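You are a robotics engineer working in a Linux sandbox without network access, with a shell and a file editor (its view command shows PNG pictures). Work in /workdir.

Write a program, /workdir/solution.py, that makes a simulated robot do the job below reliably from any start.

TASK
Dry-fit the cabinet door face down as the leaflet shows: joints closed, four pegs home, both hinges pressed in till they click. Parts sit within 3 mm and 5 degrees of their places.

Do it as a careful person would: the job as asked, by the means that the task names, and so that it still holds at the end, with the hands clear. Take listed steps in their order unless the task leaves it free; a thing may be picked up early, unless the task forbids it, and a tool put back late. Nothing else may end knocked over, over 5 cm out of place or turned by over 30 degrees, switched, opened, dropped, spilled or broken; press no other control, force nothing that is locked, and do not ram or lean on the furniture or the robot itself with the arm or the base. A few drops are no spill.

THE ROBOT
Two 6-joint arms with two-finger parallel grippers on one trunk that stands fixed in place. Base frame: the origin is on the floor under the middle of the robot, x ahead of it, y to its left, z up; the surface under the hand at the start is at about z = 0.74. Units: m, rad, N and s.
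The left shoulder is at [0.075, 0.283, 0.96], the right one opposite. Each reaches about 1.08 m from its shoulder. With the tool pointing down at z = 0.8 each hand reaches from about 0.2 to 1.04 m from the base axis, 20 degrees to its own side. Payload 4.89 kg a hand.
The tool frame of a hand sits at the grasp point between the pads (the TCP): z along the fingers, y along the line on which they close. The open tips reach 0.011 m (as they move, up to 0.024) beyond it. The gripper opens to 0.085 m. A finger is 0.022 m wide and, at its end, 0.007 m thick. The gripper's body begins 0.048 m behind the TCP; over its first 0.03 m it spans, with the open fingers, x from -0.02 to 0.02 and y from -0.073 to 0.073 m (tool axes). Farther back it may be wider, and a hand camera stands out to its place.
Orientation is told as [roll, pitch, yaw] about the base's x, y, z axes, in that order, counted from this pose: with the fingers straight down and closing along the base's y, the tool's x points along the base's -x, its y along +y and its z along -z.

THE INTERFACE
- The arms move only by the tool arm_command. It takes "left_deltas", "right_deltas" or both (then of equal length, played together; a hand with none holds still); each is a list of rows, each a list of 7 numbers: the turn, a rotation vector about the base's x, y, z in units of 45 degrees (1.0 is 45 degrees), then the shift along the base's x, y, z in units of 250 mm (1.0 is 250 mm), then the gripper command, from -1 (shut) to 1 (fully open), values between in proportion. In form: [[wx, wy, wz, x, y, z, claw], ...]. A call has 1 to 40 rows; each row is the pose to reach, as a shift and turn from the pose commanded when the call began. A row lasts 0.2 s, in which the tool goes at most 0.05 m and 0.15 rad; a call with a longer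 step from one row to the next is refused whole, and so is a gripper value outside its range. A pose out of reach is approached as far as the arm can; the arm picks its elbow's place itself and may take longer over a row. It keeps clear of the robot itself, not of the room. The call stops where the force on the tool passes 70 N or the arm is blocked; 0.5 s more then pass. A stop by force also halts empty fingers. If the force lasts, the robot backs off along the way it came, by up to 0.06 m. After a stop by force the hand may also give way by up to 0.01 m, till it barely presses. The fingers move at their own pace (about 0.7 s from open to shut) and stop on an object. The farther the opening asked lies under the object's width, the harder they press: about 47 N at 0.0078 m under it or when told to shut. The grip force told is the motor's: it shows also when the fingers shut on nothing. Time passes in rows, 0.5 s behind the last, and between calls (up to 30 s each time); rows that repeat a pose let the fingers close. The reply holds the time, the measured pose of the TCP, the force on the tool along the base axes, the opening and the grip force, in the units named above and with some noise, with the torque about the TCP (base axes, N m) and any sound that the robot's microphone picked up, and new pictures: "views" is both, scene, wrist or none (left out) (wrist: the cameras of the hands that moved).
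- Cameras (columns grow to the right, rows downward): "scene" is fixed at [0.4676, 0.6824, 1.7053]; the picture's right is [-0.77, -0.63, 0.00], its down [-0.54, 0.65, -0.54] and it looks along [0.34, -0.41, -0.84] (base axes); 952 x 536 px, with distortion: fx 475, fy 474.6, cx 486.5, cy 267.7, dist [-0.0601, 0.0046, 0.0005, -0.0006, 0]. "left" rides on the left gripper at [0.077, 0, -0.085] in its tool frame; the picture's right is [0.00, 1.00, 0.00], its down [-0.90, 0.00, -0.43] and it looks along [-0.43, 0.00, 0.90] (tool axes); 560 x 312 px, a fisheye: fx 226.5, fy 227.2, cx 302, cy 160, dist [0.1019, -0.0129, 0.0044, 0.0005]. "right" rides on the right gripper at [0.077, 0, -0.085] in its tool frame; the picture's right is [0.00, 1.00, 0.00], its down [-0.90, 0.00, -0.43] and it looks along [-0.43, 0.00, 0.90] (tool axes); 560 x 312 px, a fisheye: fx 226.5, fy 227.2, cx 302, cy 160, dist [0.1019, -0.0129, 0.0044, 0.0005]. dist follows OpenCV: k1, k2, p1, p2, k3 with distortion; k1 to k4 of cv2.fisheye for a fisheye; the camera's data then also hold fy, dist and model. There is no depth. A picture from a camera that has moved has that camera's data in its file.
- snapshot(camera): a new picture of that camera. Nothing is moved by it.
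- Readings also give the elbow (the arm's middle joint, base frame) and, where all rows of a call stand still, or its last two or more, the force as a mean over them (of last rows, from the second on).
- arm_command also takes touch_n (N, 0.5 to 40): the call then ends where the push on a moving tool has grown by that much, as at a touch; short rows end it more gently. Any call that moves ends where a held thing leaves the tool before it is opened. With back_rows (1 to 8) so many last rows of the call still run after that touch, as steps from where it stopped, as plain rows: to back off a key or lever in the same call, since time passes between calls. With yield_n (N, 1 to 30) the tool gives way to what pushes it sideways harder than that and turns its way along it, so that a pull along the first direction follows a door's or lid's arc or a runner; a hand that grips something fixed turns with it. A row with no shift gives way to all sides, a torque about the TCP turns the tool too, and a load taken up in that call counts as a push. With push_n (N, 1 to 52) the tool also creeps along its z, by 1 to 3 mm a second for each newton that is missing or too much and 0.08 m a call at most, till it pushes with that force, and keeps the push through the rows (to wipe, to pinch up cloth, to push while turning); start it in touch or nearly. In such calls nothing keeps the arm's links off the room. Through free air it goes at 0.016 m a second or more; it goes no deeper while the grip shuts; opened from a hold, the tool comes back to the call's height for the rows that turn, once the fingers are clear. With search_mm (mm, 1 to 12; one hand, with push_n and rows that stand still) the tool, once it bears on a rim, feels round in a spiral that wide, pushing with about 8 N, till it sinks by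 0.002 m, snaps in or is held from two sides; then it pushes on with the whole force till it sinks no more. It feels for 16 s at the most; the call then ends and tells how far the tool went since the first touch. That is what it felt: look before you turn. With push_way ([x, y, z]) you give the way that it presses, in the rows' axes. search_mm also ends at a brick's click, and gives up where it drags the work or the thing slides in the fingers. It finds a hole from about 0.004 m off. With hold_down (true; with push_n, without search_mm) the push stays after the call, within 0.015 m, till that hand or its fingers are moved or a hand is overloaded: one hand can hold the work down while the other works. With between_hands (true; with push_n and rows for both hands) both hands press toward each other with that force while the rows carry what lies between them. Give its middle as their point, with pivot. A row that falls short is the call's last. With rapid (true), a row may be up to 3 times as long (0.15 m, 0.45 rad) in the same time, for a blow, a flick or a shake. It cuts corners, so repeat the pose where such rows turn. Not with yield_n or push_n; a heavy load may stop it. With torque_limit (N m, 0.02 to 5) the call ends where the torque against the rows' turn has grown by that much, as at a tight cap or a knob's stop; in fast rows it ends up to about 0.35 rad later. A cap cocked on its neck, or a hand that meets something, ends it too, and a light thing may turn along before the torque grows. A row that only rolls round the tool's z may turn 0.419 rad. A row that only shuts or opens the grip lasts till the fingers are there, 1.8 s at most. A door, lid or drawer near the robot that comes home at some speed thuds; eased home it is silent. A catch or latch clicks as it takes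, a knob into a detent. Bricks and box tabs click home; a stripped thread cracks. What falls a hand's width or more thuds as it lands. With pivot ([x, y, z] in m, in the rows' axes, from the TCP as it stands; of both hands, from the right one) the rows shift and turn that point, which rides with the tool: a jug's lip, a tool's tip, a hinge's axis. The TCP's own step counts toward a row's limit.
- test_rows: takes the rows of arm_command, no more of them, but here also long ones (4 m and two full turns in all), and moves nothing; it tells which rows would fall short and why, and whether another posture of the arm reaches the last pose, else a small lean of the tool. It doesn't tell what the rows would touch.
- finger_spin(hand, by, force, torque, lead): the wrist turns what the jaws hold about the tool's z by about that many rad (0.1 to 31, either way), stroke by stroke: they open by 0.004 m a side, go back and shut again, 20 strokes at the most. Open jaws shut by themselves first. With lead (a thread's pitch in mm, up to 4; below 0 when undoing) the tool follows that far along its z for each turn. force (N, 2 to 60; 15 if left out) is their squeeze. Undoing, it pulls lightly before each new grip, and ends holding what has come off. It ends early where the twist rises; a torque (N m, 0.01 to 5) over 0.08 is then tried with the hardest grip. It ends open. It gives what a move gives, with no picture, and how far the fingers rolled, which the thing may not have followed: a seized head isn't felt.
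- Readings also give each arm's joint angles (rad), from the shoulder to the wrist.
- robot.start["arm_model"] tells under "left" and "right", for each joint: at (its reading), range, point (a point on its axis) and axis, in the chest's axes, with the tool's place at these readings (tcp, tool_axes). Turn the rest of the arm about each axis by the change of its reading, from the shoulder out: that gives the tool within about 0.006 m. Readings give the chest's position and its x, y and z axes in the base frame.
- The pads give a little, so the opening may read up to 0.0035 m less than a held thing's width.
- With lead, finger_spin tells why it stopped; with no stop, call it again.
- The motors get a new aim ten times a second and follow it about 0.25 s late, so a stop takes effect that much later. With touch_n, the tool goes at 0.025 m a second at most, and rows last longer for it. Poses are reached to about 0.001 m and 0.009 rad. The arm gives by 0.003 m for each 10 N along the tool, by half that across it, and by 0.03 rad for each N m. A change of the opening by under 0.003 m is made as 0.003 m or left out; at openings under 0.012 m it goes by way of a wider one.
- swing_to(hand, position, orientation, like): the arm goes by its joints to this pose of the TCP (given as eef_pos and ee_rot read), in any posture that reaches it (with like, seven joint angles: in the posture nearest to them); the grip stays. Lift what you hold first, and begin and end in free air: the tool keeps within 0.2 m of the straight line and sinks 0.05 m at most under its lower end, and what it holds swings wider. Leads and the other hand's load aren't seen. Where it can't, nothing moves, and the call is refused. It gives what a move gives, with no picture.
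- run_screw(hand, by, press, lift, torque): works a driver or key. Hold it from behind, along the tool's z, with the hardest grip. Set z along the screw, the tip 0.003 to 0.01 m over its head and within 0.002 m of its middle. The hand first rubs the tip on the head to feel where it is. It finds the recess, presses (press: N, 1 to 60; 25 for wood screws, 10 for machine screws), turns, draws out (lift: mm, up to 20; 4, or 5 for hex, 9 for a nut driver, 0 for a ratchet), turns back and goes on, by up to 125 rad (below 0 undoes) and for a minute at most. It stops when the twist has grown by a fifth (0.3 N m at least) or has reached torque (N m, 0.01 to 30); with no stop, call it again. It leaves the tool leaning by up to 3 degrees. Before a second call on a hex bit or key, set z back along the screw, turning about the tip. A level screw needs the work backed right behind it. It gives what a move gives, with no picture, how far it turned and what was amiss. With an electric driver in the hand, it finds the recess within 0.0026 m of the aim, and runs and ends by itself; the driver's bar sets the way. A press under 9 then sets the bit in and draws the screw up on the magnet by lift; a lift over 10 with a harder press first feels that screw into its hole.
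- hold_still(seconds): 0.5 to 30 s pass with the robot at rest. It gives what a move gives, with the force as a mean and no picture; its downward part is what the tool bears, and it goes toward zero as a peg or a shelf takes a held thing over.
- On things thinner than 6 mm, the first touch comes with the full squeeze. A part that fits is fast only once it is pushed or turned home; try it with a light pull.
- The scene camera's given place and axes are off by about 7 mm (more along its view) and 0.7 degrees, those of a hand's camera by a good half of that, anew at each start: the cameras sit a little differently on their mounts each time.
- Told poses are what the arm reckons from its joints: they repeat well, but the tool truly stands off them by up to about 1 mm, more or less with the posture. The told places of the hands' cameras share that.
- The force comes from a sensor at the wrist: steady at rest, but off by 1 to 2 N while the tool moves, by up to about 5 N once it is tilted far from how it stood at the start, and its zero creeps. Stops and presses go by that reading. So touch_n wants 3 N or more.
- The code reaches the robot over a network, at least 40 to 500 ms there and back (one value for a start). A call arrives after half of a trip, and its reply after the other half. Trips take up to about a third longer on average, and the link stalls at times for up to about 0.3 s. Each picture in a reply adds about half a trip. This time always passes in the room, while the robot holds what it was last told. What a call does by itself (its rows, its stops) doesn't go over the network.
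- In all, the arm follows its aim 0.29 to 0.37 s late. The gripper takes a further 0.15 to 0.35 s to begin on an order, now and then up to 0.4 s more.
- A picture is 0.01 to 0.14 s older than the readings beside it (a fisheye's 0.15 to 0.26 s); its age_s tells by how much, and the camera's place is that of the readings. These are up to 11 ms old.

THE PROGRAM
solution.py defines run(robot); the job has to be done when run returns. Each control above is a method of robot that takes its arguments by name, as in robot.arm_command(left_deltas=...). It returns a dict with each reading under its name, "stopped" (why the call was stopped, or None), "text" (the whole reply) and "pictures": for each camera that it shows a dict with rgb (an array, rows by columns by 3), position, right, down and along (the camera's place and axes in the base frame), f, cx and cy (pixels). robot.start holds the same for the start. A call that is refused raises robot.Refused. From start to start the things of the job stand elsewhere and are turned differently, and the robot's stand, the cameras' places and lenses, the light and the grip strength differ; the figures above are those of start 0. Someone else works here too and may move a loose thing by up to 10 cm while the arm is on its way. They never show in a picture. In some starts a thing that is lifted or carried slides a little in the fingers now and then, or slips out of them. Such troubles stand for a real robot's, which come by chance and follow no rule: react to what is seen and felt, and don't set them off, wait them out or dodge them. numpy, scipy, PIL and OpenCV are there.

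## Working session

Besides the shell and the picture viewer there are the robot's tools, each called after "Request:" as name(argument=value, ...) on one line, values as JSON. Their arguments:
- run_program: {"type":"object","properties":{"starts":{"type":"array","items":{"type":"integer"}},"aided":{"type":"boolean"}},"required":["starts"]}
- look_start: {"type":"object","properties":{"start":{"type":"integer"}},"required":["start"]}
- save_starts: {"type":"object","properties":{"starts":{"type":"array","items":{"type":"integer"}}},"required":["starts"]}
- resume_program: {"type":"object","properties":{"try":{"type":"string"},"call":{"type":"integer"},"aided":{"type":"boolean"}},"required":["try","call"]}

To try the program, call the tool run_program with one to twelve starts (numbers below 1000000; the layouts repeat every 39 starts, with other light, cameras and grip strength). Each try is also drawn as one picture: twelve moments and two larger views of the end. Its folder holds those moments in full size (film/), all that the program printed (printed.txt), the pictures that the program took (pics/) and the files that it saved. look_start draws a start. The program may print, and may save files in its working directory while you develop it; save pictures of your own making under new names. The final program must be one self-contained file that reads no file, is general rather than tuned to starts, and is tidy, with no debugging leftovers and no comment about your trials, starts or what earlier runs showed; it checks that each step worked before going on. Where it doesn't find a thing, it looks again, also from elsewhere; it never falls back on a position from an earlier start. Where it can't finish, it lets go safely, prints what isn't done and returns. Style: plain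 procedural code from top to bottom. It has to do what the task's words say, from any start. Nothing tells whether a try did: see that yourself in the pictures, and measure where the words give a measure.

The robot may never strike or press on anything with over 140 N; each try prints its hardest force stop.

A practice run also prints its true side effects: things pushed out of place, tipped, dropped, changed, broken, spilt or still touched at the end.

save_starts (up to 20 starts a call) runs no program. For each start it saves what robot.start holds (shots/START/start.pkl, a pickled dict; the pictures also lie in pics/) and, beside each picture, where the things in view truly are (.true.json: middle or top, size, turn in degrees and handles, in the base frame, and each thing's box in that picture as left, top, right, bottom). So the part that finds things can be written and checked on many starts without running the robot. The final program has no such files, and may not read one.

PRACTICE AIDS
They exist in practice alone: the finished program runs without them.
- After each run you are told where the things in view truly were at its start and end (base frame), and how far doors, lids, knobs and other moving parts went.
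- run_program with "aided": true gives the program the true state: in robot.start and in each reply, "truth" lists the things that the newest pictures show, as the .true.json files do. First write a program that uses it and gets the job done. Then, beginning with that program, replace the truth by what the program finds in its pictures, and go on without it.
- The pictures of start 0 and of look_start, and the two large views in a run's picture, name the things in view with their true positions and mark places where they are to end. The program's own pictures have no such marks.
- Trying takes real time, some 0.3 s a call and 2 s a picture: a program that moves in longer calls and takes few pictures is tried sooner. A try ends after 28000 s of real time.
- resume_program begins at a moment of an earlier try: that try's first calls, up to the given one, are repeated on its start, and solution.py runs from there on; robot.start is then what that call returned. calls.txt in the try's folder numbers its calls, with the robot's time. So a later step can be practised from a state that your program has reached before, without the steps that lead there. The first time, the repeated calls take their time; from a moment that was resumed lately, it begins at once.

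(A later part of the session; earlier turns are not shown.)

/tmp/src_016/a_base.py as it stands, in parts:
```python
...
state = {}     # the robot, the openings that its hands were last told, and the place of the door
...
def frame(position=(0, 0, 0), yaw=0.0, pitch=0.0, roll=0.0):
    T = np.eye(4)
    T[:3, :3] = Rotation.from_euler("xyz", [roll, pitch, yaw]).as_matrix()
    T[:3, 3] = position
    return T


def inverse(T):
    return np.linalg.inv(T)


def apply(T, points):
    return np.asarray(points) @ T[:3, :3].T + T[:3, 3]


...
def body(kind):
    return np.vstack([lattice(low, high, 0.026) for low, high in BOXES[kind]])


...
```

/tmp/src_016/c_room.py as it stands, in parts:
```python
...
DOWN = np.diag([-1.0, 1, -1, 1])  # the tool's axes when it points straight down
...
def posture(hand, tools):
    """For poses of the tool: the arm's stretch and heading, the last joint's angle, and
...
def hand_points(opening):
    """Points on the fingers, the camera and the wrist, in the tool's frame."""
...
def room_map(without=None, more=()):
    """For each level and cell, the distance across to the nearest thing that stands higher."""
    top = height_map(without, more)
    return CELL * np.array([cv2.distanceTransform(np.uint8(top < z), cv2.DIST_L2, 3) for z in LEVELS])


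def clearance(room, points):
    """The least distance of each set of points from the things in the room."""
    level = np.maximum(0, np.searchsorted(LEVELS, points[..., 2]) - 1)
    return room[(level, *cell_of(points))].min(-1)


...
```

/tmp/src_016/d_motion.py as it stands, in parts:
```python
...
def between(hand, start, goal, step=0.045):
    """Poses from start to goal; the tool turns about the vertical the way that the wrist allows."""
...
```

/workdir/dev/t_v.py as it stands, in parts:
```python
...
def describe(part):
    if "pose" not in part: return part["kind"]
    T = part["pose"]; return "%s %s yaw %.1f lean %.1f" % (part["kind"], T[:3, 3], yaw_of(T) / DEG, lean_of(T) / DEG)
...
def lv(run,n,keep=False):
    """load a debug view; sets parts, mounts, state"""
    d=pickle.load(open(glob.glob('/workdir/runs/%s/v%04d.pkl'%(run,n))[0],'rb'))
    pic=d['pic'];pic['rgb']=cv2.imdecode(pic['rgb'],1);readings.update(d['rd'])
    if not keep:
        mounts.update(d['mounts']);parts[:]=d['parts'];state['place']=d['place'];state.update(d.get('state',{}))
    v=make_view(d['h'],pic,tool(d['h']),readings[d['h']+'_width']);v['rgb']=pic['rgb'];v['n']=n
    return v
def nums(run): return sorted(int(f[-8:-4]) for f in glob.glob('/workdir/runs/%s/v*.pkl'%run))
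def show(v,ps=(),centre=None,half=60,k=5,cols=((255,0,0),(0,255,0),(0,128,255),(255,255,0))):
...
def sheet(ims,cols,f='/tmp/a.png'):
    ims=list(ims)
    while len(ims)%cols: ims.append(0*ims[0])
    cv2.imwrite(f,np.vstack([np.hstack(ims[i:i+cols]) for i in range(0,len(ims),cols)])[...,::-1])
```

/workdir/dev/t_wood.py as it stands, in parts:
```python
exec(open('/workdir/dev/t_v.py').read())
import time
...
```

```bash
cd /workdir; sed -n 261,350p runs/016_start175/trace.txt | cut -c1-200 | grep -v "line up"
```

```text
## [222 507s] rail ends apart 250.6 [array([-190.4,  125.3,    0. ]), array([-190.7, -125.3,   -0. ])]
223 512.3 l n=16  e=[ 0.2  0.4 -0.3] p=[0.661, 0.0787, 0.842] r=[0.002, -0.005, 1.572] F=[1.0, 0.2, 1.4] w=0.0632  
224 513.8 l n=2  e=[ 0.3 -0.5  0.1] p=[0.6611, 0.0778, 0.8004] r=[0.002, -0.005, 1.572] F=[1.2, -0.4, 1.3] w=0.0632  
225 516.4 l n=8 {'touch_n': 7} e=[-0.  -0.1 -0.4] p=[0.6608, 0.0782, 0.7719] r=[0.002, -0.005, 1.572] F=[0.9, 0.4, 1.2] w=0.0632  
226 518.2 l n=2  e=[-0.1 -0.2 -0.2] p=[0.6607, 0.0781, 0.7721] r=[0.002, -0.005, 1.572] F=[1.1, -0.2, 1.4] w=0.0503  
227 519.6 l n=2  e=[-0.  -0.3 -0.5] p=[0.6608, 0.078, 0.7782] r=[0.002, -0.005, 1.572] F=[0.9, -0.1, -0.2] w=0.0499  
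228 521.6 l n=9 {'touch_n': 7} e=[0. 0. 0.] p=[0.6733, 0.0783, 0.7776] r=[0.001, -0.011, 1.583] F=[-0.9, -0.2, -0.3] w=0.0499 stopped in row 6 (left hand): the force on the tool changed by as much as 
229 523.3 l n=11 {'touch_n': 7} e=[0. 0. 0.] p=[0.6748, 0.0782, 0.7776] r=[0.005, -0.009, 1.595] F=[-2.2, 0.4, 0.8] w=0.0499 stopped in row 4 (left hand): the force on the tool changed by as much as w
230 524.6 l n=1  e=[-1.8  0.7  0.7] p=[0.6871, 0.0797, 0.7792] r=[0.002, 0.001, 1.571] F=[-5.1, 0.0, -0.4] w=0.0503  
231 525.8 l n=1  e=[-2.5  0.6 -0.1] p=[0.6918, 0.0793, 0.778] r=[0.005, -0.007, 1.583] F=[-8.6, 0.2, -0.3] w=0.0503  
232 527.0 l n=1  e=[-1.3  1.2  0.1] p=[0.6952, 0.08, 0.7788] r=[0.003, -0.005, 1.56] F=[-5.0, 0.4, -0.7] w=0.0503  
233 529.3 l n=18 {'touch_n': 5} e=[0. 0. 0.] p=[0.6974, 0.0795, 0.7776] r=[0.007, -0.007, 1.574] F=[1.1, -0.1, 0.1] w=0.0503 stopped in row 7 (left hand): the force on the tool changed by as much as w
234 531.9 l n=15 {'touch_n': 5} e=[0. 0. 0.] p=[0.701, 0.0796, 0.7776] r=[0.012, -0.009, 1.588] F=[-1.3, 0.1, 0.8] w=0.0503 stopped in row 9 (left hand): the force on the tool changed by as much as wa
235 533.8 l n=10 {'touch_n': 5} e=[0. 0. 0.] p=[0.7014, 0.0796, 0.7774] r=[0.012, -0.01, 1.593] F=[-1.0, 0.1, 0.4] w=0.0503 stopped in row 5 (left hand): the force on the tool changed by as much as wa
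## [235 534s] slid plank 0 0 in by 2.5 F [-1.   0.1  0.4]
236 535.4 l n=3  e=[0.5 0.4 0.2] p=[0.6954, 0.08, 0.7776] r=[0.012, -0.009, 1.574] F=[1.7, -0.4, 0.1] w=0.0503  
237 536.6 l n=1  e=[0.7 0.2 0.4] p=[0.6956, 0.0798, 0.7786] r=[0.012, -0.009, 1.574] F=[1.6, -0.3, -0.1] w=0.0503  
238 537.8 l n=1 {'touch_n': 7} e=[ 0.8 -0.3  0.4] p=[0.6957, 0.079, 0.7786] r=[-0.008, -0.004, 1.557] F=[1.4, -0.4, -0.1] w=0.0503  
239 539.0 l n=1  e=[0.  0.3 0.1] p=[0.6943, 0.0799, 0.778] r=[0.0, 0.0, 1.565] F=[1.4, -0.7, 0.1] w=0.0503  
240 540.3 l n=1  e=[-0.3 -0.2 -0.1] p=[0.6944, 0.079, 0.778] r=[0.002, -0.003, 1.579] F=[1.1, 0.0, 0.3] w=0.0503  
241 541.4 l n=1  e=[ 0.3 -0.2  0.3] p=[0.6953, 0.0793, 0.7786] r=[0.002, -0.004, 1.571] F=[1.2, -0.3, -0.1] w=0.0503  
242 544.4 l n=17 {'touch_n': 5} e=[0. 0. 0.] p=[0.7007, 0.0796, 0.7782] r=[0.007, -0.004, 1.586] F=[-1.1, 0.4, 0.6] w=0.0503 stopped in row 11 (left hand): the force on the tool changed by as much as 
243 546.4 l n=11 {'touch_n': 5} e=[0. 0. 0.] p=[0.701, 0.0796, 0.7779] r=[0.009, -0.006, 1.588] F=[-2.1, 0.7, 0.7] w=0.0503 stopped in row 6 (left hand): the force on the tool changed by as much as wa
## [243 546s] slid plank 0 -0.0005 in by 2.1 F [-2.1  0.7  0.7]
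244 548.0 l n=3  e=[ 0.8 -0.3  0.1] p=[0.6957, 0.0793, 0.778] r=[-0.002, -0.005, 1.571] F=[1.4, -0.1, 0.5] w=0.0503  
245 549.2 l n=1  e=[ 0.7 -0.4  0.6] p=[0.6956, 0.0792, 0.7793] r=[0.0, -0.005, 1.571] F=[1.3, -0.4, 0.3] w=0.0503  
246 550.4 l n=1 {'touch_n': 7} e=[ 0.8 -0.8  0.4] p=[0.6957, 0.0792, 0.7791] r=[0.0, -0.005, 1.562] F=[1.4, 0.0, 0.6] w=0.0503  
247 551.6 l n=1  e=[ 0.8 -0.4  0.7] p=[0.6951, 0.0802, 0.7791] r=[-0.009, -0.006, 1.571] F=[0.9, -0.5, 0.3] w=0.0503  
248 552.8 l n=1  e=[ 0.5 -0.4  0.6] p=[0.6946, 0.0801, 0.7788] r=[0.004, -0.002, 1.569] F=[1.3, 0.6, 0.5] w=0.0503  
249 555.8 l n=18 {'touch_n': 5} e=[0. 0. 0.] p=[0.7002, 0.0803, 0.7785] r=[0.007, -0.005, 1.583] F=[-0.8, -0.2, 0.5] w=0.0503 stopped in row 11 (left hand): the force on the tool changed by as much as
250 557.7 l n=11 {'touch_n': 5} e=[0. 0. 0.] p=[0.701, 0.0802, 0.7783] r=[0.007, -0.007, 1.588] F=[-1.3, -0.1, 0.3] w=0.0503 stopped in row 6 (left hand): the force on the tool changed by as much as w
## [250 558s] slid plank 0.0007 0 in by 2.1 F [-1.3 -0.1  0.3]
251 559.3 l n=3  e=[ 0.3 -0.1  0.5] p=[0.6952, 0.0801, 0.7788] r=[0.002, -0.003, 1.569] F=[1.3, 0.2, 0.1] w=0.0503  
252 560.6 l n=1  e=[0.2 0.1 0.7] p=[0.6951, 0.0803, 0.7794] r=[0.003, -0.003, 1.569] F=[1.4, -0.4, -0.2] w=0.0503  
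253 561.8 l n=1 {'touch_n': 7} e=[0.7 0.1 0.3] p=[0.6956, 0.0787, 0.779] r=[-0.005, -0.005, 1.552] F=[0.9, -0.1, 0.0] w=0.0503  
254 563.2 l n=1  e=[ 0.2 -0.2  0.5] p=[0.6945, 0.0784, 0.7789] r=[-0.002, -0.002, 1.574] F=[1.1, 0.1, 0.9] w=0.0499  
255 564.4 l n=1  e=[ 0.1 -0.2  0.6] p=[0.6946, 0.0786, 0.7788] r=[-0.002, -0.002, 1.576] F=[1.3, -0.2, 0.4] w=0.0499  
256 567.6 l n=18 {'touch_n': 5} e=[0. 0. 0.] p=[0.7013, 0.079, 0.7782] r=[0.002, -0.003, 1.593] F=[-1.5, -0.3, 0.6] w=0.0499 stopped in row 12 (left hand): the force on the tool changed by as much as 
257 569.5 l n=10 {'touch_n': 5} e=[0. 0. 0.] p=[0.7011, 0.079, 0.7781] r=[0.002, -0.005, 1.59] F=[-2.3, 0.3, 0.9] w=0.0499 stopped in row 5 (left hand): the force on the tool changed by as much as was
## [257 570s] slid plank -0.0007 0 in by 2.2 F [-2.3  0.3  0.9]
258 571.1 l n=3  e=[0.3 0.1 0.4] p=[0.6952, 0.0791, 0.7785] r=[-0.003, -0.002, 1.574] F=[2.1, 0.0, -0.1] w=0.0499  
259 572.4 l n=1  e=[ 0.3 -0.3  0.6] p=[0.6952, 0.0787, 0.7799] r=[-0.003, -0.002, 1.574] F=[1.7, 0.0, 0.2] w=0.0499  
260 573.6 l n=1 {'touch_n': 7} e=[ 0.3 -0.6  0.5] p=[0.6952, 0.0787, 0.7798] r=[-0.004, 0.0, 1.557] F=[1.2, 0.1, 0.0] w=0.0499  
261 574.8 l n=1  e=[ 0.2 -0.   0.8] p=[0.6948, 0.0798, 0.7797] r=[-0.004, 0.0, 1.574] F=[1.0, -0.3, -0.3] w=0.0499  
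262 576.0 l n=1  e=[0.2 0.3 1.2] p=[0.6948, 0.0798, 0.7797] r=[-0.004, 0.0, 1.574] F=[1.0, -0.3, 0.0] w=0.0499  
263 577.2 l n=1  e=[ 0.5 -0.3  0.3] p=[0.6951, 0.0789, 0.7785] r=[-0.004, 0.0, 1.574] F=[0.9, 0.3, 0.4] w=0.0499  
264 580.2 l n=18 {'touch_n': 5} e=[0. 0. 0.] p=[0.7005, 0.079, 0.7784] r=[0.0, -0.002, 1.586] F=[-0.8, -0.5, 0.9] w=0.0499 stopped in row 11 (left hand): the force on the tool changed by as much as wa
265 582.1 l n=11 {'touch_n': 5} e=[0. 0. 0.] p=[0.7014, 0.0788, 0.7784] r=[0.003, -0.004, 1.595] F=[-2.6, -0.1, 0.5] w=0.0499 stopped in row 5 (left hand): the force on the tool changed by as much as 
## [265 582s] slid plank 0 0.0006 in by 2.5 F [-2.6 -0.1  0.5]
266 583.7 l n=3  e=[ 0.6 -0.   0.6] p=[0.6955, 0.0788, 0.779] r=[-0.005, -0.002, 1.572] F=[1.6, -0.3, 0.1] w=0.0499  
267 584.9 l n=1  e=[ 0.5 -0.   0.1] p=[0.6954, 0.0788, 0.7788] r=[-0.003, -0.002, 1.572] F=[1.7, -0.3, 0.0] w=0.0499  
268 586.1 l n=1 {'touch_n': 7} e=[0.  0.1 0.1] p=[0.6949, 0.0809, 0.7788] r=[-0.004, 0.0, 1.555] F=[2.3, -0.2, 0.1] w=0.0499  
269 587.3 l n=1  e=[0.1 0.3 0.8] p=[0.6949, 0.0811, 0.7794] r=[-0.009, 0.0, 1.571] F=[1.2, 0.1, -0.3] w=0.0499  
270 588.5 l n=1  e=[ 0.3  0.2 -0.1] p=[0.6951, 0.0809, 0.778] r=[0.002, -0.005, 1.571] F=[0.8, -0.1, 0.0] w=0.0499  
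271 589.7 l n=1  e=[ 0.5 -0.1  0.4] p=[0.6951, 0.0806, 0.779] r=[0.0, -0.005, 1.571] F=[1.3, 0.1, 0.0] w=0.0499  
272 592.8 l n=18 {'touch_n': 5} e=[0. 0. 0.] p=[0.6998, 0.0807, 0.7787] r=[0.003, -0.009, 1.581] F=[-0.9, 0.2, 0.7] w=0.0499 stopped in row 11 (left hand): the force on the tool changed by as much as 
273 594.6 l n=12 {'touch_n': 5} e=[0. 0. 0.] p=[0.7007, 0.0808, 0.7789] r=[0.007, -0.002, 1.588] F=[-1.0, 0.2, 0.7] w=0.0499 stopped in row 6 (left hand): the force on the tool changed by as much as w
## [273 595s] slid plank 0.0015 0 in by 1.8 F [-1.   0.2  0.7]
274 596.1 l n=2  e=[ 0.4 -0.   0.7] p=[0.6953, 0.0808, 0.7796] r=[-0.002, -0.002, 1.571] F=[1.7, -0.2, 0.4] w=0.0499  
275 597.2 l n=1  e=[ 0.3 -0.   0.6] p=[0.6952, 0.0808, 0.7793] r=[-0.002, -0.002, 1.571] F=[1.7, 0.1, 0.4] w=0.0499  
276 598.4 l n=1 {'touch_n': 7} e=[ 0.3 -0.   0.8] p=[0.6952, 0.0778, 0.7795] r=[-0.01, -0.004, 1.553] F=[1.2, 0.2, 0.2] w=0.0499  
277 599.7 l n=1  e=[0.3 0.  0.2] p=[0.6949, 0.0779, 0.7783] r=[0.007, -0.009, 1.576] F=[1.1, 0.2, 0.2] w=0.0499  
278 600.9 l n=1  e=[0.4 0.2 0.4] p=[0.695, 0.0779, 0.7788] r=[-0.002, -0.009, 1.577] F=[0.9, 0.2, 0.1] w=0.0499  
279 604.1 l n=18 {'touch_n': 5} e=[0. 0. 0.] p=[0.7012, 0.0778, 0.7786] r=[0.003, -0.009, 1.592] F=[-1.1, -0.7, 0.7] w=0.0499 stopped in row 12 (left hand): the force on the tool changed by as much as
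280 606.1 l n=10 {'touch_n': 5} e=[0. 0. 0.] p=[0.7013, 0.0778, 0.7782] r=[0.003, -0.012, 1.592] F=[-2.0, 0.1, 0.3] w=0.0499 stopped in row 6 (left hand): the force on the tool changed by as much as w
## [280 606s] slid plank -0.0015 0 in by 2.4 F [-2.   0.1  0.3]
281 607.7 l n=3  e=[0.  0.1 0.2] p=[0.6949, 0.0779, 0.7784] r=[-0.007, -0.005, 1.575] F=[1.7, -0.2, 0.1] w=0.0499  
282 610.6 l n=9 {'touch_n': 6} e=[ 0.2 -0.   0.2] p=[0.661, 0.0781, 0.7723] r=[-0.007, -0.005, 1.555] F=[2.0, -0.4, 1.3] w=0.0499  
## [282 611s] TROUBLE the plank does not enter its joint 
```

```bash
cd /workdir; grep -n "^##" runs/016_start167/trace.txt | awk '/step hinge cpu/{f=1} f' | cut -c1-210 | grep -v "line up\|remeasure" | head -70
```

```text
517:## [436 832s] ==== step hinge cpu 98
518:## [436 832s] take hinge [0.8864 0.3669 0.761 ] yaw 30.0 lean 104.0 left cost 3.6 tool [0.879 0.363 0.776] [   0.   52. -150.] -> [0.705 0.375 0.792] [ -0. -52. -30.] False
525:## [445 856s] confirm hinge 0.89 hinge [0.8863 0.3679 0.761 ] yaw 30.1 lean 104.0 moved [-0.1  1.   0. ] 0.13deg
538:## [459 882s] take hinge [0.7197 0.3668 0.788 ] yaw 150.0 lean 0.0 left cost 0.8 tool [0.721 0.366 0.795] [  0. -25. 150.] -> [0.902 0.059 0.802] [ -0. -25.  -0.] True
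543:## [466 893s] confirm hinge 0.95 hinge [0.7196 0.3671 0.788 ] yaw 149.5 lean 0.0 moved [-0.1  0.3 -0. ] -0.46deg
550:## [473 906s] in hand hinge 0.18 39 [-0.  -2.8 -0. ]
556:## [476 912s] entered hinge 0 0 6.3 F [-1.8 -0.3 -0.9]
558:## [477 913s] press [0.9022 0.0588 0.803 ] F [-1.4 -0.5 -0.5] 
560:## [478 915s] press [0.9021 0.0584 0.7979] F [-3.2 -0.1  1.9] 
562:## [479 916s] press [0.9018 0.0585 0.7952] F [-2.7 -0.5  3.6] 
564:## [480 917s] press [0.9017 0.0585 0.7951] F [-4.5  0.5 11. ] 
566:## [481 919s] press [0.9015 0.0585 0.7951] F [-3.3 -0.1 18.6] 
568:## [482 920s] press [0.9015 0.0585 0.795 ] F [-5.3  0.9 26.6] 
570:## [483 921s] press [0.9013 0.0586 0.795 ] F [-7.3  1.8 33.9] 
572:## [484 922s] press [0.901  0.0584 0.7949] F [-5.7  0.7 41.7] 
574:## [485 924s] press [0.9008 0.0583 0.7948] F [-3.4  2.  49.2] 
576:## [486 925s] press [0.9007 0.0584 0.7948] F [-5.8  0.4 53.6] 
578:## [487 926s] press [0.9007 0.0583 0.7948] F [-6.2  2.5 57. ] 
579:## [487 926s] hinge at [-1.4 -0.9 -7.1] 0.18deg False
583:## [491 930s] ==== step hinge cpu 106
586:## [493 938s] TROUBLE the hinge is not in its hole 
602:## [520 975s] follow door 0.91 [  0.1 -33.7  -0. ] 0.08deg
603:## [520 975s] candidates hinge [(0.93), (0.74), (0.5), (0.49), (0.48), (0.46), (0.43)]
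604:## [520 975s] found 0.93 hinge [0.9333 0.4732 0.7587] yaw 177.7 lean 110.5
619:## [546 1036s] candidates hinge [(0.99), (0.69), (0.62), (0.58), (0.51), (0.5), (0.46)]
620:## [546 1036s] found 0.99 hinge [0.9333 0.4731 0.7584] yaw 178.2 lean 109.3
621:## [546 1036s] found 0.62 hinge [0.9242 0.0389 0.7808] yaw -84.0 lean 95.9
628:## [553 1072s] door off [[[1.3, 2.1], [0.7, 2.3]], [[-33.5, -39.3], [-33.5, -39.3]]]
641:## [564 1099s] door off [[[0.7, -0.6], [1.0, -0.9]], [[-7.5, -1.0], [-7.5, -1.0]]]
642:## [564 1099s] awkward travel left [0.8519 0.1993 0.863 ] [ 0.8592 -0.0459  0.8112] 2.26
648:## [569 1111s] awkward travel left [ 0.8592 -0.0375  0.8312] [0.8519 0.0593 0.863 ] 1.84
655:## [576 1120s] door off [[[-0.2, -0.6], [0.9, -0.9]], [[0.3, -1.1], [0.3, -1.1]]]
656:## [576 1120s] ==== step hinge cpu 159
657:## [576 1120s] TROUBLE there is no way to move the hinge 
673:## [603 1161s] candidates hinge [(0.97), (0.63), (0.51), (0.5), (0.44), (0.41), (0.39)]
674:## [603 1161s] found 0.97 hinge [0.9327 0.4732 0.7587] yaw 179.0 lean 108.8
689:## [629 1217s] candidates hinge [(0.99), (0.69), (0.67), (0.65), (0.52), (0.42), (0.37)]
690:## [629 1217s] found 0.99 hinge [0.9337 0.4731 0.758 ] yaw 178.1 lean 109.4
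691:## [629 1217s] found 0.67 hinge [0.8966 0.0712 0.784 ] yaw -9.0 lean 96.0
698:## [636 1256s] door off [[[-0.6, -0.3], [1.1, -0.6]], [[0.2, -0.9], [0.2, -0.9]]]
699:## [636 1256s] ==== step hinge cpu 212
700:## [636 1256s] take hinge [0.8966 0.0712 0.784 ] yaw -9.0 lean 96.0 left cost 3.6 tool [0.897 0.071 0.8  ] [ -0. -15.  -9.] -> [0.719 0.452 0.781] [  0. -15. 150.] False
704:## [642 1269s] confirm hinge 0.63 hinge [0.9028 0.0692 0.7784] yaw 172.6 lean 109.1 moved [ 6.2 -2.  -5.6] -38.80deg
705:## [642 1269s] take hinge [0.9028 0.0692 0.7784] yaw 172.6 lean 109.1 left cost 5.5 tool [0.905 0.069 0.8  ] [ -1. -10.  -7.] -> [0.719 0.537 0.782] [  0. -15. 150.] False
709:## [648 1283s] confirm hinge 0.88 hinge [0.9172 0.0673 0.7741] yaw 173.2 lean 105.6 moved [14.4 -2.  -4.3] 0.69deg
710:## [648 1283s] TROUBLE there is no way to move the hinge 
726:## [675 1326s] candidates hinge [(0.97), (0.68), (0.53), (0.53), (0.49), (0.47), (0.47)]
727:## [675 1326s] found 0.97 hinge [0.9335 0.4734 0.7586] yaw 178.8 lean 110.4
728:## [675 1326s] found 0.68 hinge [0.8977 0.0708 0.784 ] yaw -7.4 lean 96.0
735:## [682 1369s] door off [[[-0.5, -0.5], [0.8, -0.7]], [[0.1, -0.8], [0.1, -0.8]]]
736:## [682 1369s] ==== step hinge cpu 270
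737:## [682 1369s] take hinge [0.8977 0.0708 0.784 ] yaw -7.4 lean 96.0 left cost 3.6 tool [0.898 0.071 0.8  ] [ -0. -15.  -7.] -> [0.702 0.486 0.781] [  0. -15. 150.] False
741:## [688 1383s] confirm hinge 0.65 hinge [0.9032 0.0692 0.7784] yaw 173.4 lean 108.7 moved [ 5.5 -1.6 -5.6] -38.39deg
742:## [688 1383s] take hinge [0.9032 0.0692 0.7784] yaw 173.4 lean 108.7 left cost 5.6 tool [0.906 0.069 0.8  ] [ -1. -10.  -6.] -> [0.719 0.384 0.782] [  0. -15. 150.] False
746:## [694 1399s] confirm hinge 0.73 hinge [0.9084 0.0685 0.7759] yaw 173.2 lean 105.3 moved [ 5.2 -0.7 -2.5] -0.17deg
754:## [702 1415s] TROUBLE something lies where the hinge is to go 
774:## [734 1462s] follow door 0.32 [-60.  -31.4  -0. ] -1.56deg
775:## [734 1462s] candidates hinge [(0.97), (0.81), (0.7), (0.69), (0.66), (0.54), (0.51)]
776:## [734 1462s] found 0.97 hinge [0.9337 0.4729 0.7589] yaw 179.0 lean 110.4
777:## [734 1462s] found 0.81 hinge [0.9314 0.0494 0.765 ] yaw -85.7 lean 96.0
785:## [741 1504s] TROUBLE the hinge stile is not where it was 
801:## [768 1541s] follow door 0.31 [-62.9 -29.9  -0. ] -2.31deg
802:## [768 1541s] candidates hinge [(0.94), (0.8), (0.74), (0.71), (0.66), (0.65), (0.55)]
803:## [768 1541s] found 0.94 hinge [0.9333 0.4737 0.7589] yaw 177.0 lean 110.2
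804:## [768 1541s] found 0.8 hinge [0.9313 0.03   0.765 ] yaw -86.1 lean 96.0
812:## [775 1584s] TROUBLE the hinge stile is not where it was 
828:## [802 1619s] follow door 0.31 [-62.8 -29.5  -0. ] -1.90deg
829:## [802 1619s] candidates hinge [(0.95), (0.8), (0.74), (0.58), (0.58), (0.57), (0.52)]
830:## [802 1619s] found 0.95 hinge [0.9334 0.4731 0.7585] yaw 178.8 lean 110.1
831:## [802 1619s] found 0.8 hinge [0.9312 0.0297 0.765 ] yaw -86.0 lean 96.0
```

```bash
cd /workdir; sed -n 543,588p runs/016_start167/trace.txt | cut -c1-190 | grep -v "line up\|## .*press"; sed -n 746,758p runs/016_start167/trace.txt | cut -c1-220; cat > /tmp/m.py <<'E'
exec(open('/workdir/dev/t_v.py').read())
run='016_start167';print([n for n in nums(run) if 460<n<500 or 636<n<710])
ns=[n for n in nums(run) if 466<=n<495]+[642,648,694]+[n for n in nums(run) if 695<=n<704]
sheet([cv2.putText(lv(run,n)['rgb'].copy(),str(n),(4,20),0,.7,(255,255,0),2) for n in ns],3)
E
python3 /tmp/m.py
```

```text
## [466 893s] confirm hinge 0.95 hinge [0.7196 0.3671 0.788 ] yaw 149.5 lean 0.0 moved [-0.1  0.3 -0. ] -0.46deg
467 894.2 l n=3  e=[-0.4 -0.4 -0.4] p=[0.7305, 0.36, 0.8197] r=[0.002, -0.433, 2.613] F=[1.6, 0.9, 2.4] w=0.0311  
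468 896.5 l n=8 {'touch_n': 7} e=[-0.4 -0.4  0. ] p=[0.7203, 0.366, 0.7948] r=[0.002, -0.433, 2.613] F=[1.5, 0.8, 2.3] w=0.0311  
469 898.2 l n=2  e=[-0.3 -0.4  0.1] p=[0.7204, 0.366, 0.7949] r=[0.0, -0.433, 2.613] F=[1.7, 1.1, 2.1] w=0.0179  
470 899.5 l n=3  e=[-0.3 -0.1  0.3] p=[0.7204, 0.3663, 0.8251] r=[0.002, -0.433, 2.613] F=[0.7, 0.1, 1.6] w=0.0179  
471 904.7 l n=22  e=[-0.3 -0.6 -0. ] p=[0.8935, 0.0725, 0.8369] r=[-0.038, -0.389, 0.133] F=[-1.4, 0.0, -1.1] w=0.0179  
472 906.0 l n=3  e=[-0.5 -0.2 -0.5] p=[0.9016, 0.059, 0.8364] r=[0.005, -0.428, 0.003] F=[-2.0, -0.7, -0.5] w=0.0179  
## [473 906s] in hand hinge 0.18 39 [-0.  -2.8 -0. ]
474 907.9 l n=5 {'touch_n': 6} e=[ 0.  -0.4  0.3] p=[0.9021, 0.0588, 0.8182] r=[0.004, -0.428, 0.003] F=[-1.9, -0.7, -0.8] w=0.0179  
475 908.8 l n=1  e=[-0.1 -0.5  0.2] p=[0.9021, 0.0588, 0.8179] r=[0.005, -0.428, 0.003] F=[-1.9, -0.5, -0.7] w=0.0179  
476 912.1 l n=13 {'touch_n': 5} e=[-0.  -0.4 -0.1] p=[0.9022, 0.0589, 0.8076] r=[0.005, -0.428, 0.003] F=[-1.8, -0.3, -0.9] w=0.0179  
## [476 912s] entered hinge 0 0 6.3 F [-1.8 -0.3 -0.9]
477 913.4 l n=3  e=[ 0.1 -0.5  0.3] p=[0.9022, 0.0588, 0.803] r=[0.005, -0.428, 0.003] F=[-1.4, -0.5, -0.5] w=0.0179  
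478 914.7 l n=3  e=[ 0.2 -0.8  0.2] p=[0.9021, 0.0584, 0.7979] r=[0.004, -0.429, 0.004] F=[-3.2, -0.1, 1.9] w=0.0179  
479 916.0 l n=3  e=[ 0.2 -0.7  2.5] p=[0.9018, 0.0585, 0.7952] r=[0.004, -0.429, 0.004] F=[-2.7, -0.5, 3.6] w=0.0179  
480 917.3 l n=3  e=[ 0.4 -0.7  7.4] p=[0.9017, 0.0585, 0.7951] r=[0.004, -0.433, 0.003] F=[-4.5, 0.5, 11.0] w=0.0179  
481 918.6 l n=3  e=[ 0.6 -0.7 12.4] p=[0.9015, 0.0585, 0.7951] r=[0.002, -0.438, 0.004] F=[-3.3, -0.1, 18.6] w=0.0179  
482 919.9 l n=3  e=[ 1.  -0.7 17.3] p=[0.9015, 0.0585, 0.795] r=[0.003, -0.441, 0.003] F=[-5.3, 0.9, 26.6] w=0.0179  
483 921.2 l n=3  e=[ 1.3 -0.7 22.3] p=[0.9013, 0.0586, 0.795] r=[0.0, -0.447, 0.005] F=[-7.3, 1.8, 33.9] w=0.0179  
484 922.5 l n=3  e=[ 1.7 -1.1 27.2] p=[0.901, 0.0584, 0.7949] r=[0.0, -0.454, 0.005] F=[-5.7, 0.7, 41.7] w=0.0179  
485 923.8 l n=3  e=[ 2.1 -1.3 32.1] p=[0.9008, 0.0583, 0.7948] r=[0.0, -0.46, 0.005] F=[-3.4, 2.0, 49.2] w=0.0179  
486 924.9 l n=2  e=[ 2.3 -1.4 35.5] p=[0.9007, 0.0584, 0.7948] r=[0.0, -0.463, 0.005] F=[-5.8, 0.4, 53.6] w=0.0179  
487 926.0 l n=2  e=[ 2.9 -1.5 37.5] p=[0.9007, 0.0583, 0.7948] r=[0.0, -0.466, 0.005] F=[-6.2, 2.5, 57.0] w=0.0179  
## [487 926s] hinge at [-1.4 -0.9 -7.1] 0.18deg False
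488 927.5 l n=4  e=[-0.1 -0.5  0.4] p=[0.9006, 0.0578, 0.7952] r=[0.002, -0.463, 0.005] F=[-1.0, 0.4, 1.4] w=0.0179  
489 929.0 l n=2  e=[-0.2 -0.6  0.4] p=[0.9005, 0.0577, 0.7952] r=[0.002, -0.461, 0.005] F=[-1.3, -0.7, 0.2] w=0.0291  
490 930.4 l n=3  e=[-0.3 -0.4 -0.3] p=[0.8689, 0.0577, 0.857] r=[0.002, -0.463, 0.005] F=[-1.0, -0.8, -0.5] w=0.0291  
## [491 930s] ==== step hinge cpu 106
492 933.1 l n=8  e=[ 0.1 -0.8 -0.2] p=[0.9126, 0.0551, 0.8846] r=[-0.002, -0.173, -0.522] F=[-0.5, -0.4, -0.4] w=0.0000  
493 938.0 l n=21 {'touch_n': 5} e=[ 0.3 -0.2  0. ] p=[0.9128, 0.0557, 0.8548] r=[-0.002, -0.173, -0.522] F=[-0.8, -0.8, 0.7] w=0.0000  
## [493 938s] TROUBLE the hinge is not in its hole 
494 939.5 l n=2  e=[ 0.3 -0.2  0.1] p=[0.9128, 0.0557, 0.8549] r=[-0.002, -0.173, -0.522] F=[-0.8, -0.7, 0.7] w=0.0109  
495 940.9 l n=3  e=[ 0.2 -0.1  0.2] p=[0.9022, 0.0619, 0.9239] r=[0.0, -0.175, -0.52] F=[-0.8, -1.0, -0.3] w=0.0109  
## [694 1399s] confirm hinge 0.73 hinge [0.9084 0.0685 0.7759] yaw 173.2 lean 105.3 moved [ 5.2 -0.7 -2.5] -0.17deg
695 1401.6 l n=3  e=[-0.3  0.3 -0.2] p=[0.9029, 0.0707, 0.8243] r=[-0.028, -0.239, -0.112] F=[-1.5, 0.1, 0.3] w=0.0311  
696 1403.9 l n=8 {'touch_n': 7} e=[-0.2 -0.2 -0.8] p=[0.9095, 0.0687, 0.7965] r=[-0.026, -0.239, -0.112] F=[-1.0, -0.1, -0.1] w=0.0311  
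697 1405.4 l n=2  e=[-0.2 -0.2 -0.8] p=[0.9095, 0.0687, 0.7965] r=[-0.028, -0.239, -0.112] F=[-0.7, -0.2, -0.1] w=0.0179  
698 1406.7 l n=3  e=[-0.2 -0.  -0.4] p=[0.9095, 0.0689, 0.8269] r=[-0.026, -0.237, -0.112] F=[-1.2, -0.3, -1.2] w=0.0179  
699 1411.6 l n=20  e=[-0.4  0.2 -0.7] p=[0.7361, 0.3556, 0.8266] r=[0.049, -0.216, 2.358] F=[0.4, 0.8, 0.8] w=0.0179  
700 1413.3 l n=5  e=[-0.4 -0.3 -0.6] p=[0.7188, 0.3837, 0.806] r=[0.003, -0.264, 2.614] F=[0.6, 1.1, 1.0] w=0.0179  
702 1414.7 l n=9 {'touch_n': 5} e=[0. 0. 0.] p=[0.7187, 0.3837, 0.8029] r=[0.005, -0.265, 2.614] F=[0.8, 0.9, 1.6] w=0.0179 stopped in row 3 (left hand): the force on the tool changed by as much as was asked; the command
## [702 1415s] TROUBLE something lies where the hinge is to go 
703 1415.9 l n=2  e=[0.2 0.1 0. ] p=[0.7189, 0.3838, 0.8229] r=[0.003, -0.264, 2.614] F=[0.5, 1.1, 0.4] w=0.0179  
704 1420.8 l n=20  e=[ 0.4 -0.3  0.6] p=[0.8926, 0.0972, 0.8235] r=[-0.061, -0.181, 0.14] F=[-1.1, 0.5, -0.3] w=0.0179  
705 1422.5 l n=5  e=[ 0.3  0.3 -0.4] p=[0.9098, 0.0692, 0.8211] r=[-0.03, -0.239, -0.111] F=[-0.9, 0.6, -0.7] w=0.0179  
707 1425.2 l n=9 {'touch_n': 5} e=[-0.   0.4  0.1] p=[0.9095, 0.0693, 0.7966] r=[-0.03, -0.239, -0.111] F=[-1.8, -0.5, -0.5] w=0.0179  
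[462, 464, 466, 473, 491, 497, 499, 638, 640, 642, 644, 646, 648, 652, 654, 656, 658, 660, 662, 665, 667, 669, 671, 673, 675, 678, 680, 682, 684, 686, 688, 690, 692, 694, 701, 706]
```

View /tmp/a.png

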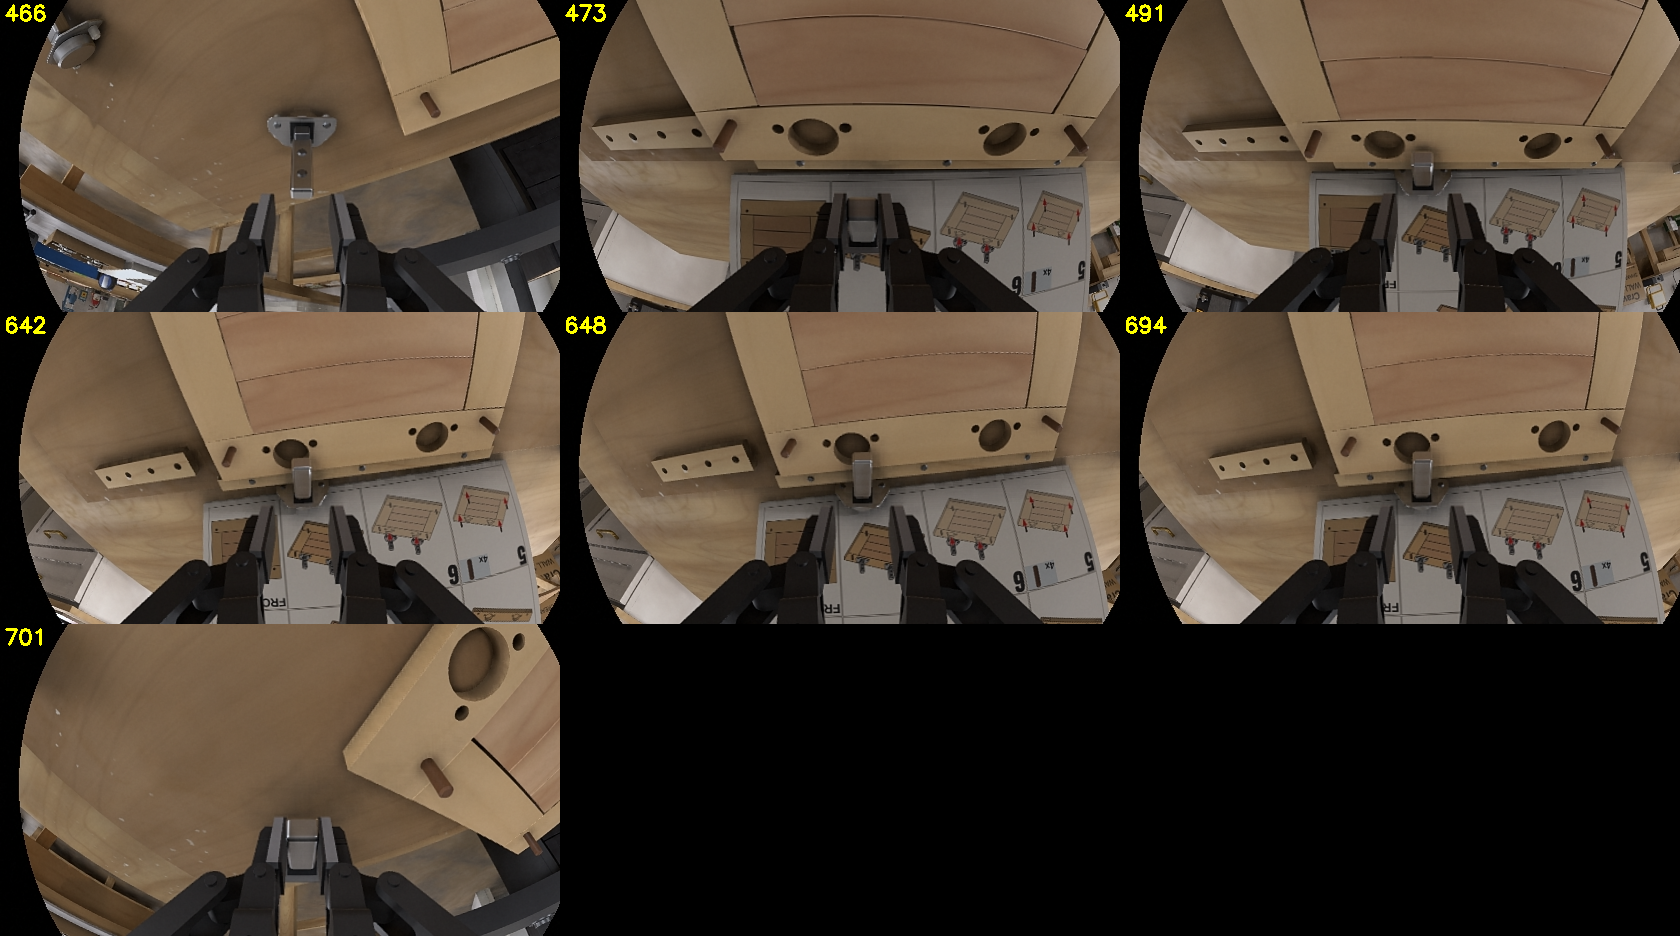

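```bash
cd /workdir; cat > /tmp/m.py <<'E'
exec(open('/workdir/dev/t_v.py').read())
run='016_start167'
v=lv(run,466);ims=[show(v,[p for p in parts if p['placed']])]
for p in parts: print(describe(p),p['placed'])
v=lv(run,473);ims.append(show(v,[p for p in parts if p['placed']]))
h=state['held'];print(describe(h))
h=[p for p in parts if p['kind']=='hinge' and 'grasp' in p][0]
a=frame([0.7204, 0.3663, 0.8369],2.613,-0.433)@DOWN;b=frame([0.902,0.059,0.8369],0,-0.433)@DOWN
room=room_map(h)
for T in between('left',a,b):
    load=apply(T@inverse(h['grasp']),body('hinge'));hp=apply(T,hand_points(0.018));hs=posture('left',T)
    print(T[:3,3],'load low %.3f gap %.3f | hand low %.3f gap %.3f | housing low %.3f'%(load[:,2].min(),clearance(room,load-0.008*Z),hp[:,2].min(),clearance(room,hp),hs[3][:,2].min()),'roll %.2f'%hs[2])
sheet(ims,1)
E
python3 /tmp/m.py; sed -n 519,542p runs/016_start167/trace.txt | cut -c1-170; cat runs/016_start167/calls.txt | sed -n '469,474p' | cut -c1-300
```

```text
hinge stile [0.9007 0.1292 0.768 ] yaw 0.1 lean 0.0 True
plain stile [0.6989 0.1293 0.768 ] yaw 180.0 lean 0.0 True
rail [0.7999 0.0045 0.768 ] yaw -89.9 lean 0.0 True
rail [0.7996 0.2545 0.768 ] yaw 90.1 lean 0.0 True
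plank [0.7507 0.1295 0.7676] yaw 0.1 lean 0.0 True
plank [0.8507 0.1296 0.7676] yaw 0.1 lean 0.0 True
plank [0.8007 0.1295 0.7676] yaw 0.1 lean 0.0 True
hinge [0.7197 0.3668 0.788 ] yaw 150.0 lean 0.0 False
hinge [0.9318 0.4737 0.7592] yaw 178.1 lean 108.5 False
peg [0.7119 0.0043 0.772 ] yaw 180.0 lean 0.0 True
peg [0.7123 0.2546 0.772 ] yaw 44.9 lean 0.0 True
peg [0.8874 0.2545 0.772 ] yaw -0.0 lean 0.0 True
peg [0.8877 0.0041 0.772 ] yaw 30.0 lean 0.0 True
hinge [0.7196 0.3671 0.788 ] yaw 149.5 lean 0.0
[0.7287 0.3523 0.8369] load low 0.790 gap 0.073 | hand low 0.810 gap 0.174 | housing low 1.033 roll 2.51
[0.7369 0.3384 0.8369] load low 0.789 gap 0.060 | hand low 0.809 gap 0.172 | housing low 1.033 roll 2.40
[0.7452 0.3244 0.8369] load low 0.788 gap 0.048 | hand low 0.809 gap 0.172 | housing low 1.033 roll 2.29
[0.7534 0.3104 0.8369] load low 0.788 gap 0.040 | hand low 0.809 gap 0.172 | housing low 1.032 roll 2.18
[0.7617 0.2965 0.8369] load low 0.787 gap 0.038 | hand low 0.809 gap 0.168 | housing low 1.031 roll 2.08
[0.7699 0.2825 0.8369] load low 0.787 gap 0.039 | hand low 0.809 gap 0.162 | housing low 1.029 roll 1.97
[0.7782 0.2685 0.8369] load low 0.787 gap 0.042 | hand low 0.810 gap 0.162 | housing low 1.027 roll 1.86
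[0.7864 0.2546 0.8369] load low 0.787 gap 0.047 | hand low 0.810 gap 0.159 | housing low 1.025 roll 1.76
[0.7947 0.2406 0.8369] load low 0.787 gap 0.055 | hand low 0.810 gap 0.153 | housing low 1.022 roll 1.65
[0.8029 0.2266 0.8369] load low 0.788 gap 0.065 | hand low 0.811 gap 0.145 | housing low 1.019 roll 1.54
[0.8112 0.2127 0.8369] load low 0.788 gap 0.064 | hand low 0.811 gap 0.139 | housing low 1.016 roll 1.44
[0.8195 0.1987 0.8369] load low 0.788 gap 0.067 | hand low 0.811 gap 0.141 | housing low 1.012 roll 1.33
[0.8277 0.1847 0.8369] load low 0.787 gap 0.076 | hand low 0.810 gap 0.138 | housing low 1.008 roll 1.23
[0.836  0.1707 0.8369] load low 0.787 gap 0.081 | hand low 0.810 gap 0.130 | housing low 1.003 roll 1.12
[0.8442 0.1568 0.8369] load low 0.787 gap 0.089 | hand low 0.810 gap 0.122 | housing low 0.999 roll 1.01
[0.8525 0.1428 0.8369] load low 0.787 gap 0.096 | hand low 0.809 gap 0.115 | housing low 0.993 roll 0.91
[0.8607 0.1288 0.8369] load low 0.787 gap 0.097 | hand low 0.809 gap 0.107 | housing low 0.988 roll 0.80
[0.869  0.1149 0.8369] load low 0.788 gap 0.087 | hand low 0.809 gap 0.099 | housing low 0.982 roll 0.70
[0.8772 0.1009 0.8369] load low 0.788 gap 0.070 | hand low 0.809 gap 0.092 | housing low 0.976 roll 0.59
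[0.8855 0.0869 0.8369] load low 0.789 gap 0.055 | hand low 0.809 gap 0.084 | housing low 0.970 roll 0.48
[0.8937 0.073  0.8369] load low 0.790 gap 0.045 | hand low 0.810 gap 0.076 | housing low 0.963 roll 0.37
[0.902  0.059  0.8369] load low 0.791 gap 0.032 | hand low 0.810 gap 0.071 | housing low 0.956 roll 0.26
437 842.1 r n=22  e=[-0.6 -0.3  0.8] p=[0.5656, -0.4171, 1.0416] r=[-0.007, -0.001, 0.752] F=[0.2, 0.1, 0.7] w=0.0196  
438 844.4 r n=8  e=[-0.5 -0.5 -0.2] p=[0.5195, -0.5505, 1.0598] r=[-0.004, -0.003, 0.005] F=[0.4, 0.2, 0.4] w=0.0196  
439 850.1 l n=20  e=[ 0.1 -0.2  0.4] p=[0.8477, 0.249, 0.8786] r=[0.253, 0.794, -2.268] F=[-2.4, -0.2, 0.8] w=0.0316  
440 851.8 l n=5  e=[ 0.   0.5 -0.1] p=[0.8804, 0.2196, 0.8313] r=[0.002, 0.91, -2.618] F=[-1.8, -0.4, 1.2] w=0.0316  
442 854.5 l n=8  e=[-0.4  0.2 -0.2] p=[0.7675, 0.4142, 0.8312] r=[0.002, 0.91, -2.618] F=[-2.2, -0.5, 0.4] w=0.0316  
444 856.5 l n=5  e=[0.3 0.3 0.1] p=[0.8182, 0.3277, 0.8315] r=[0.002, 0.91, -2.618] F=[-2.2, -0.2, 0.7] w=0.0316  
## [445 856s] confirm hinge 0.89 hinge [0.8863 0.3679 0.761 ] yaw 30.1 lean 104.0 moved [-0.1  1.   0. ] 0.13deg
446 859.6 l n=3  e=[-0.6 -0.6 -0. ] p=[0.8595, 0.3521, 0.7932] r=[0.002, 0.91, -2.618] F=[-2.1, -0.6, 0.7] w=0.0316  
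447 861.9 l n=8 {'touch_n': 7} e=[-0.1 -0.9  0.2] p=[0.8791, 0.3629, 0.7762] r=[0.002, 0.91, -2.618] F=[-2.3, -0.3, 0.3] w=0.0316  
448 863.4 l n=2  e=[-0.2 -1.   0.2] p=[0.879, 0.3628, 0.7762] r=[0.004, 0.91, -2.618] F=[-2.2, -0.8, 0.4] w=0.0179  
449 864.7 l n=3  e=[-0.  -0.7 -0.5] p=[0.8792, 0.3631, 0.8055] r=[0.002, 0.91, -2.618] F=[-2.3, -0.4, -0.5] w=0.0179  
450 869.2 l n=18  e=[-0.9 -0.8 -0.1] p=[0.7139, 0.3738, 0.8178] r=[0.19, -0.86, -0.722] F=[-1.9, -1.8, -2.0] w=0.0179  
451 870.5 l n=3  e=[ 0.5 -0.5 -0.2] p=[0.7056, 0.3747, 0.8177] r=[0.0, -0.901, -0.522] F=[-2.0, -1.9, -2.4] w=0.0179  
453 873.1 l n=9 {'touch_n': 5} e=[ 0.1 -0.2 -0.1] p=[0.7052, 0.375, 0.7928] r=[0.0, -0.901, -0.522] F=[-1.6, -1.9, -1.9] w=0.0179  
454 874.6 l n=2  e=[ 0.1 -0.2 -0.1] p=[0.7052, 0.375, 0.7928] r=[0.0, -0.901, -0.522] F=[-1.6, -2.4, -1.0] w=0.0288  
455 875.9 l n=3  e=[-0.1 -0.4 -0.2] p=[0.6573, 0.4023, 0.836] r=[-0.002, -0.901, -0.52] F=[-1.6, -2.2, -1.3] w=0.0288  
456 879.6 l n=13  e=[-0.1 -0.7  0. ] p=[0.8889, 0.1078, 0.8438] r=[0.002, -0.173, 0.002] F=[-1.3, -0.3, 0.3] w=0.0851  
458 881.6 l n=4  e=[-0.3 -0.6 -0.2] p=[0.8887, 0.0589, 0.8436] r=[0.004, -0.173, 0.002] F=[-0.5, 0.0, 0.2] w=0.0851  
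## [459 882s] remeasure hinge stile 0.97 232 moved [ 0.4 -0.3  0. ] 0.14deg
## [459 882s] take hinge [0.7197 0.3668 0.788 ] yaw 150.0 lean 0.0 left cost 0.8 tool [0.721 0.366 0.795] [  0. -25. 150.] -> [0.902 0.059 0.802] [ -0. -25.  -0.] True
460 886.6 l n=20  e=[-0.2 -0.5  0.4] p=[0.823, 0.4172, 0.8752] r=[0.092, -0.363, 2.355] F=[0.6, 0.5, 2.1] w=0.0311  
461 888.1 l n=4  e=[-0.2 -0.2  0.2] p=[0.816, 0.4552, 0.8765] r=[-0.004, -0.435, 2.618] F=[0.9, 1.1, 2.0] w=0.0311  
463 890.7 l n=8  e=[-0.6 -0.5  0.2] p=[0.6906, 0.2384, 0.8765] r=[0.002, -0.433, 2.621] F=[1.0, 1.3, 2.4] w=0.0311  
465 892.6 l n=5  e=[-0.2  0.2 -0.2] p=[0.7535, 0.3473, 0.8761] r=[0.002, -0.433, 2.621] F=[0.9, 1.1, 1.7] w=0.0311  
469 898.2 s arm_command
470 899.5 s arm_command
471 904.7 s arm_command
472 906.0 s arm_command
473 906.1 s snapshot
474 907.9 s arm_command
```

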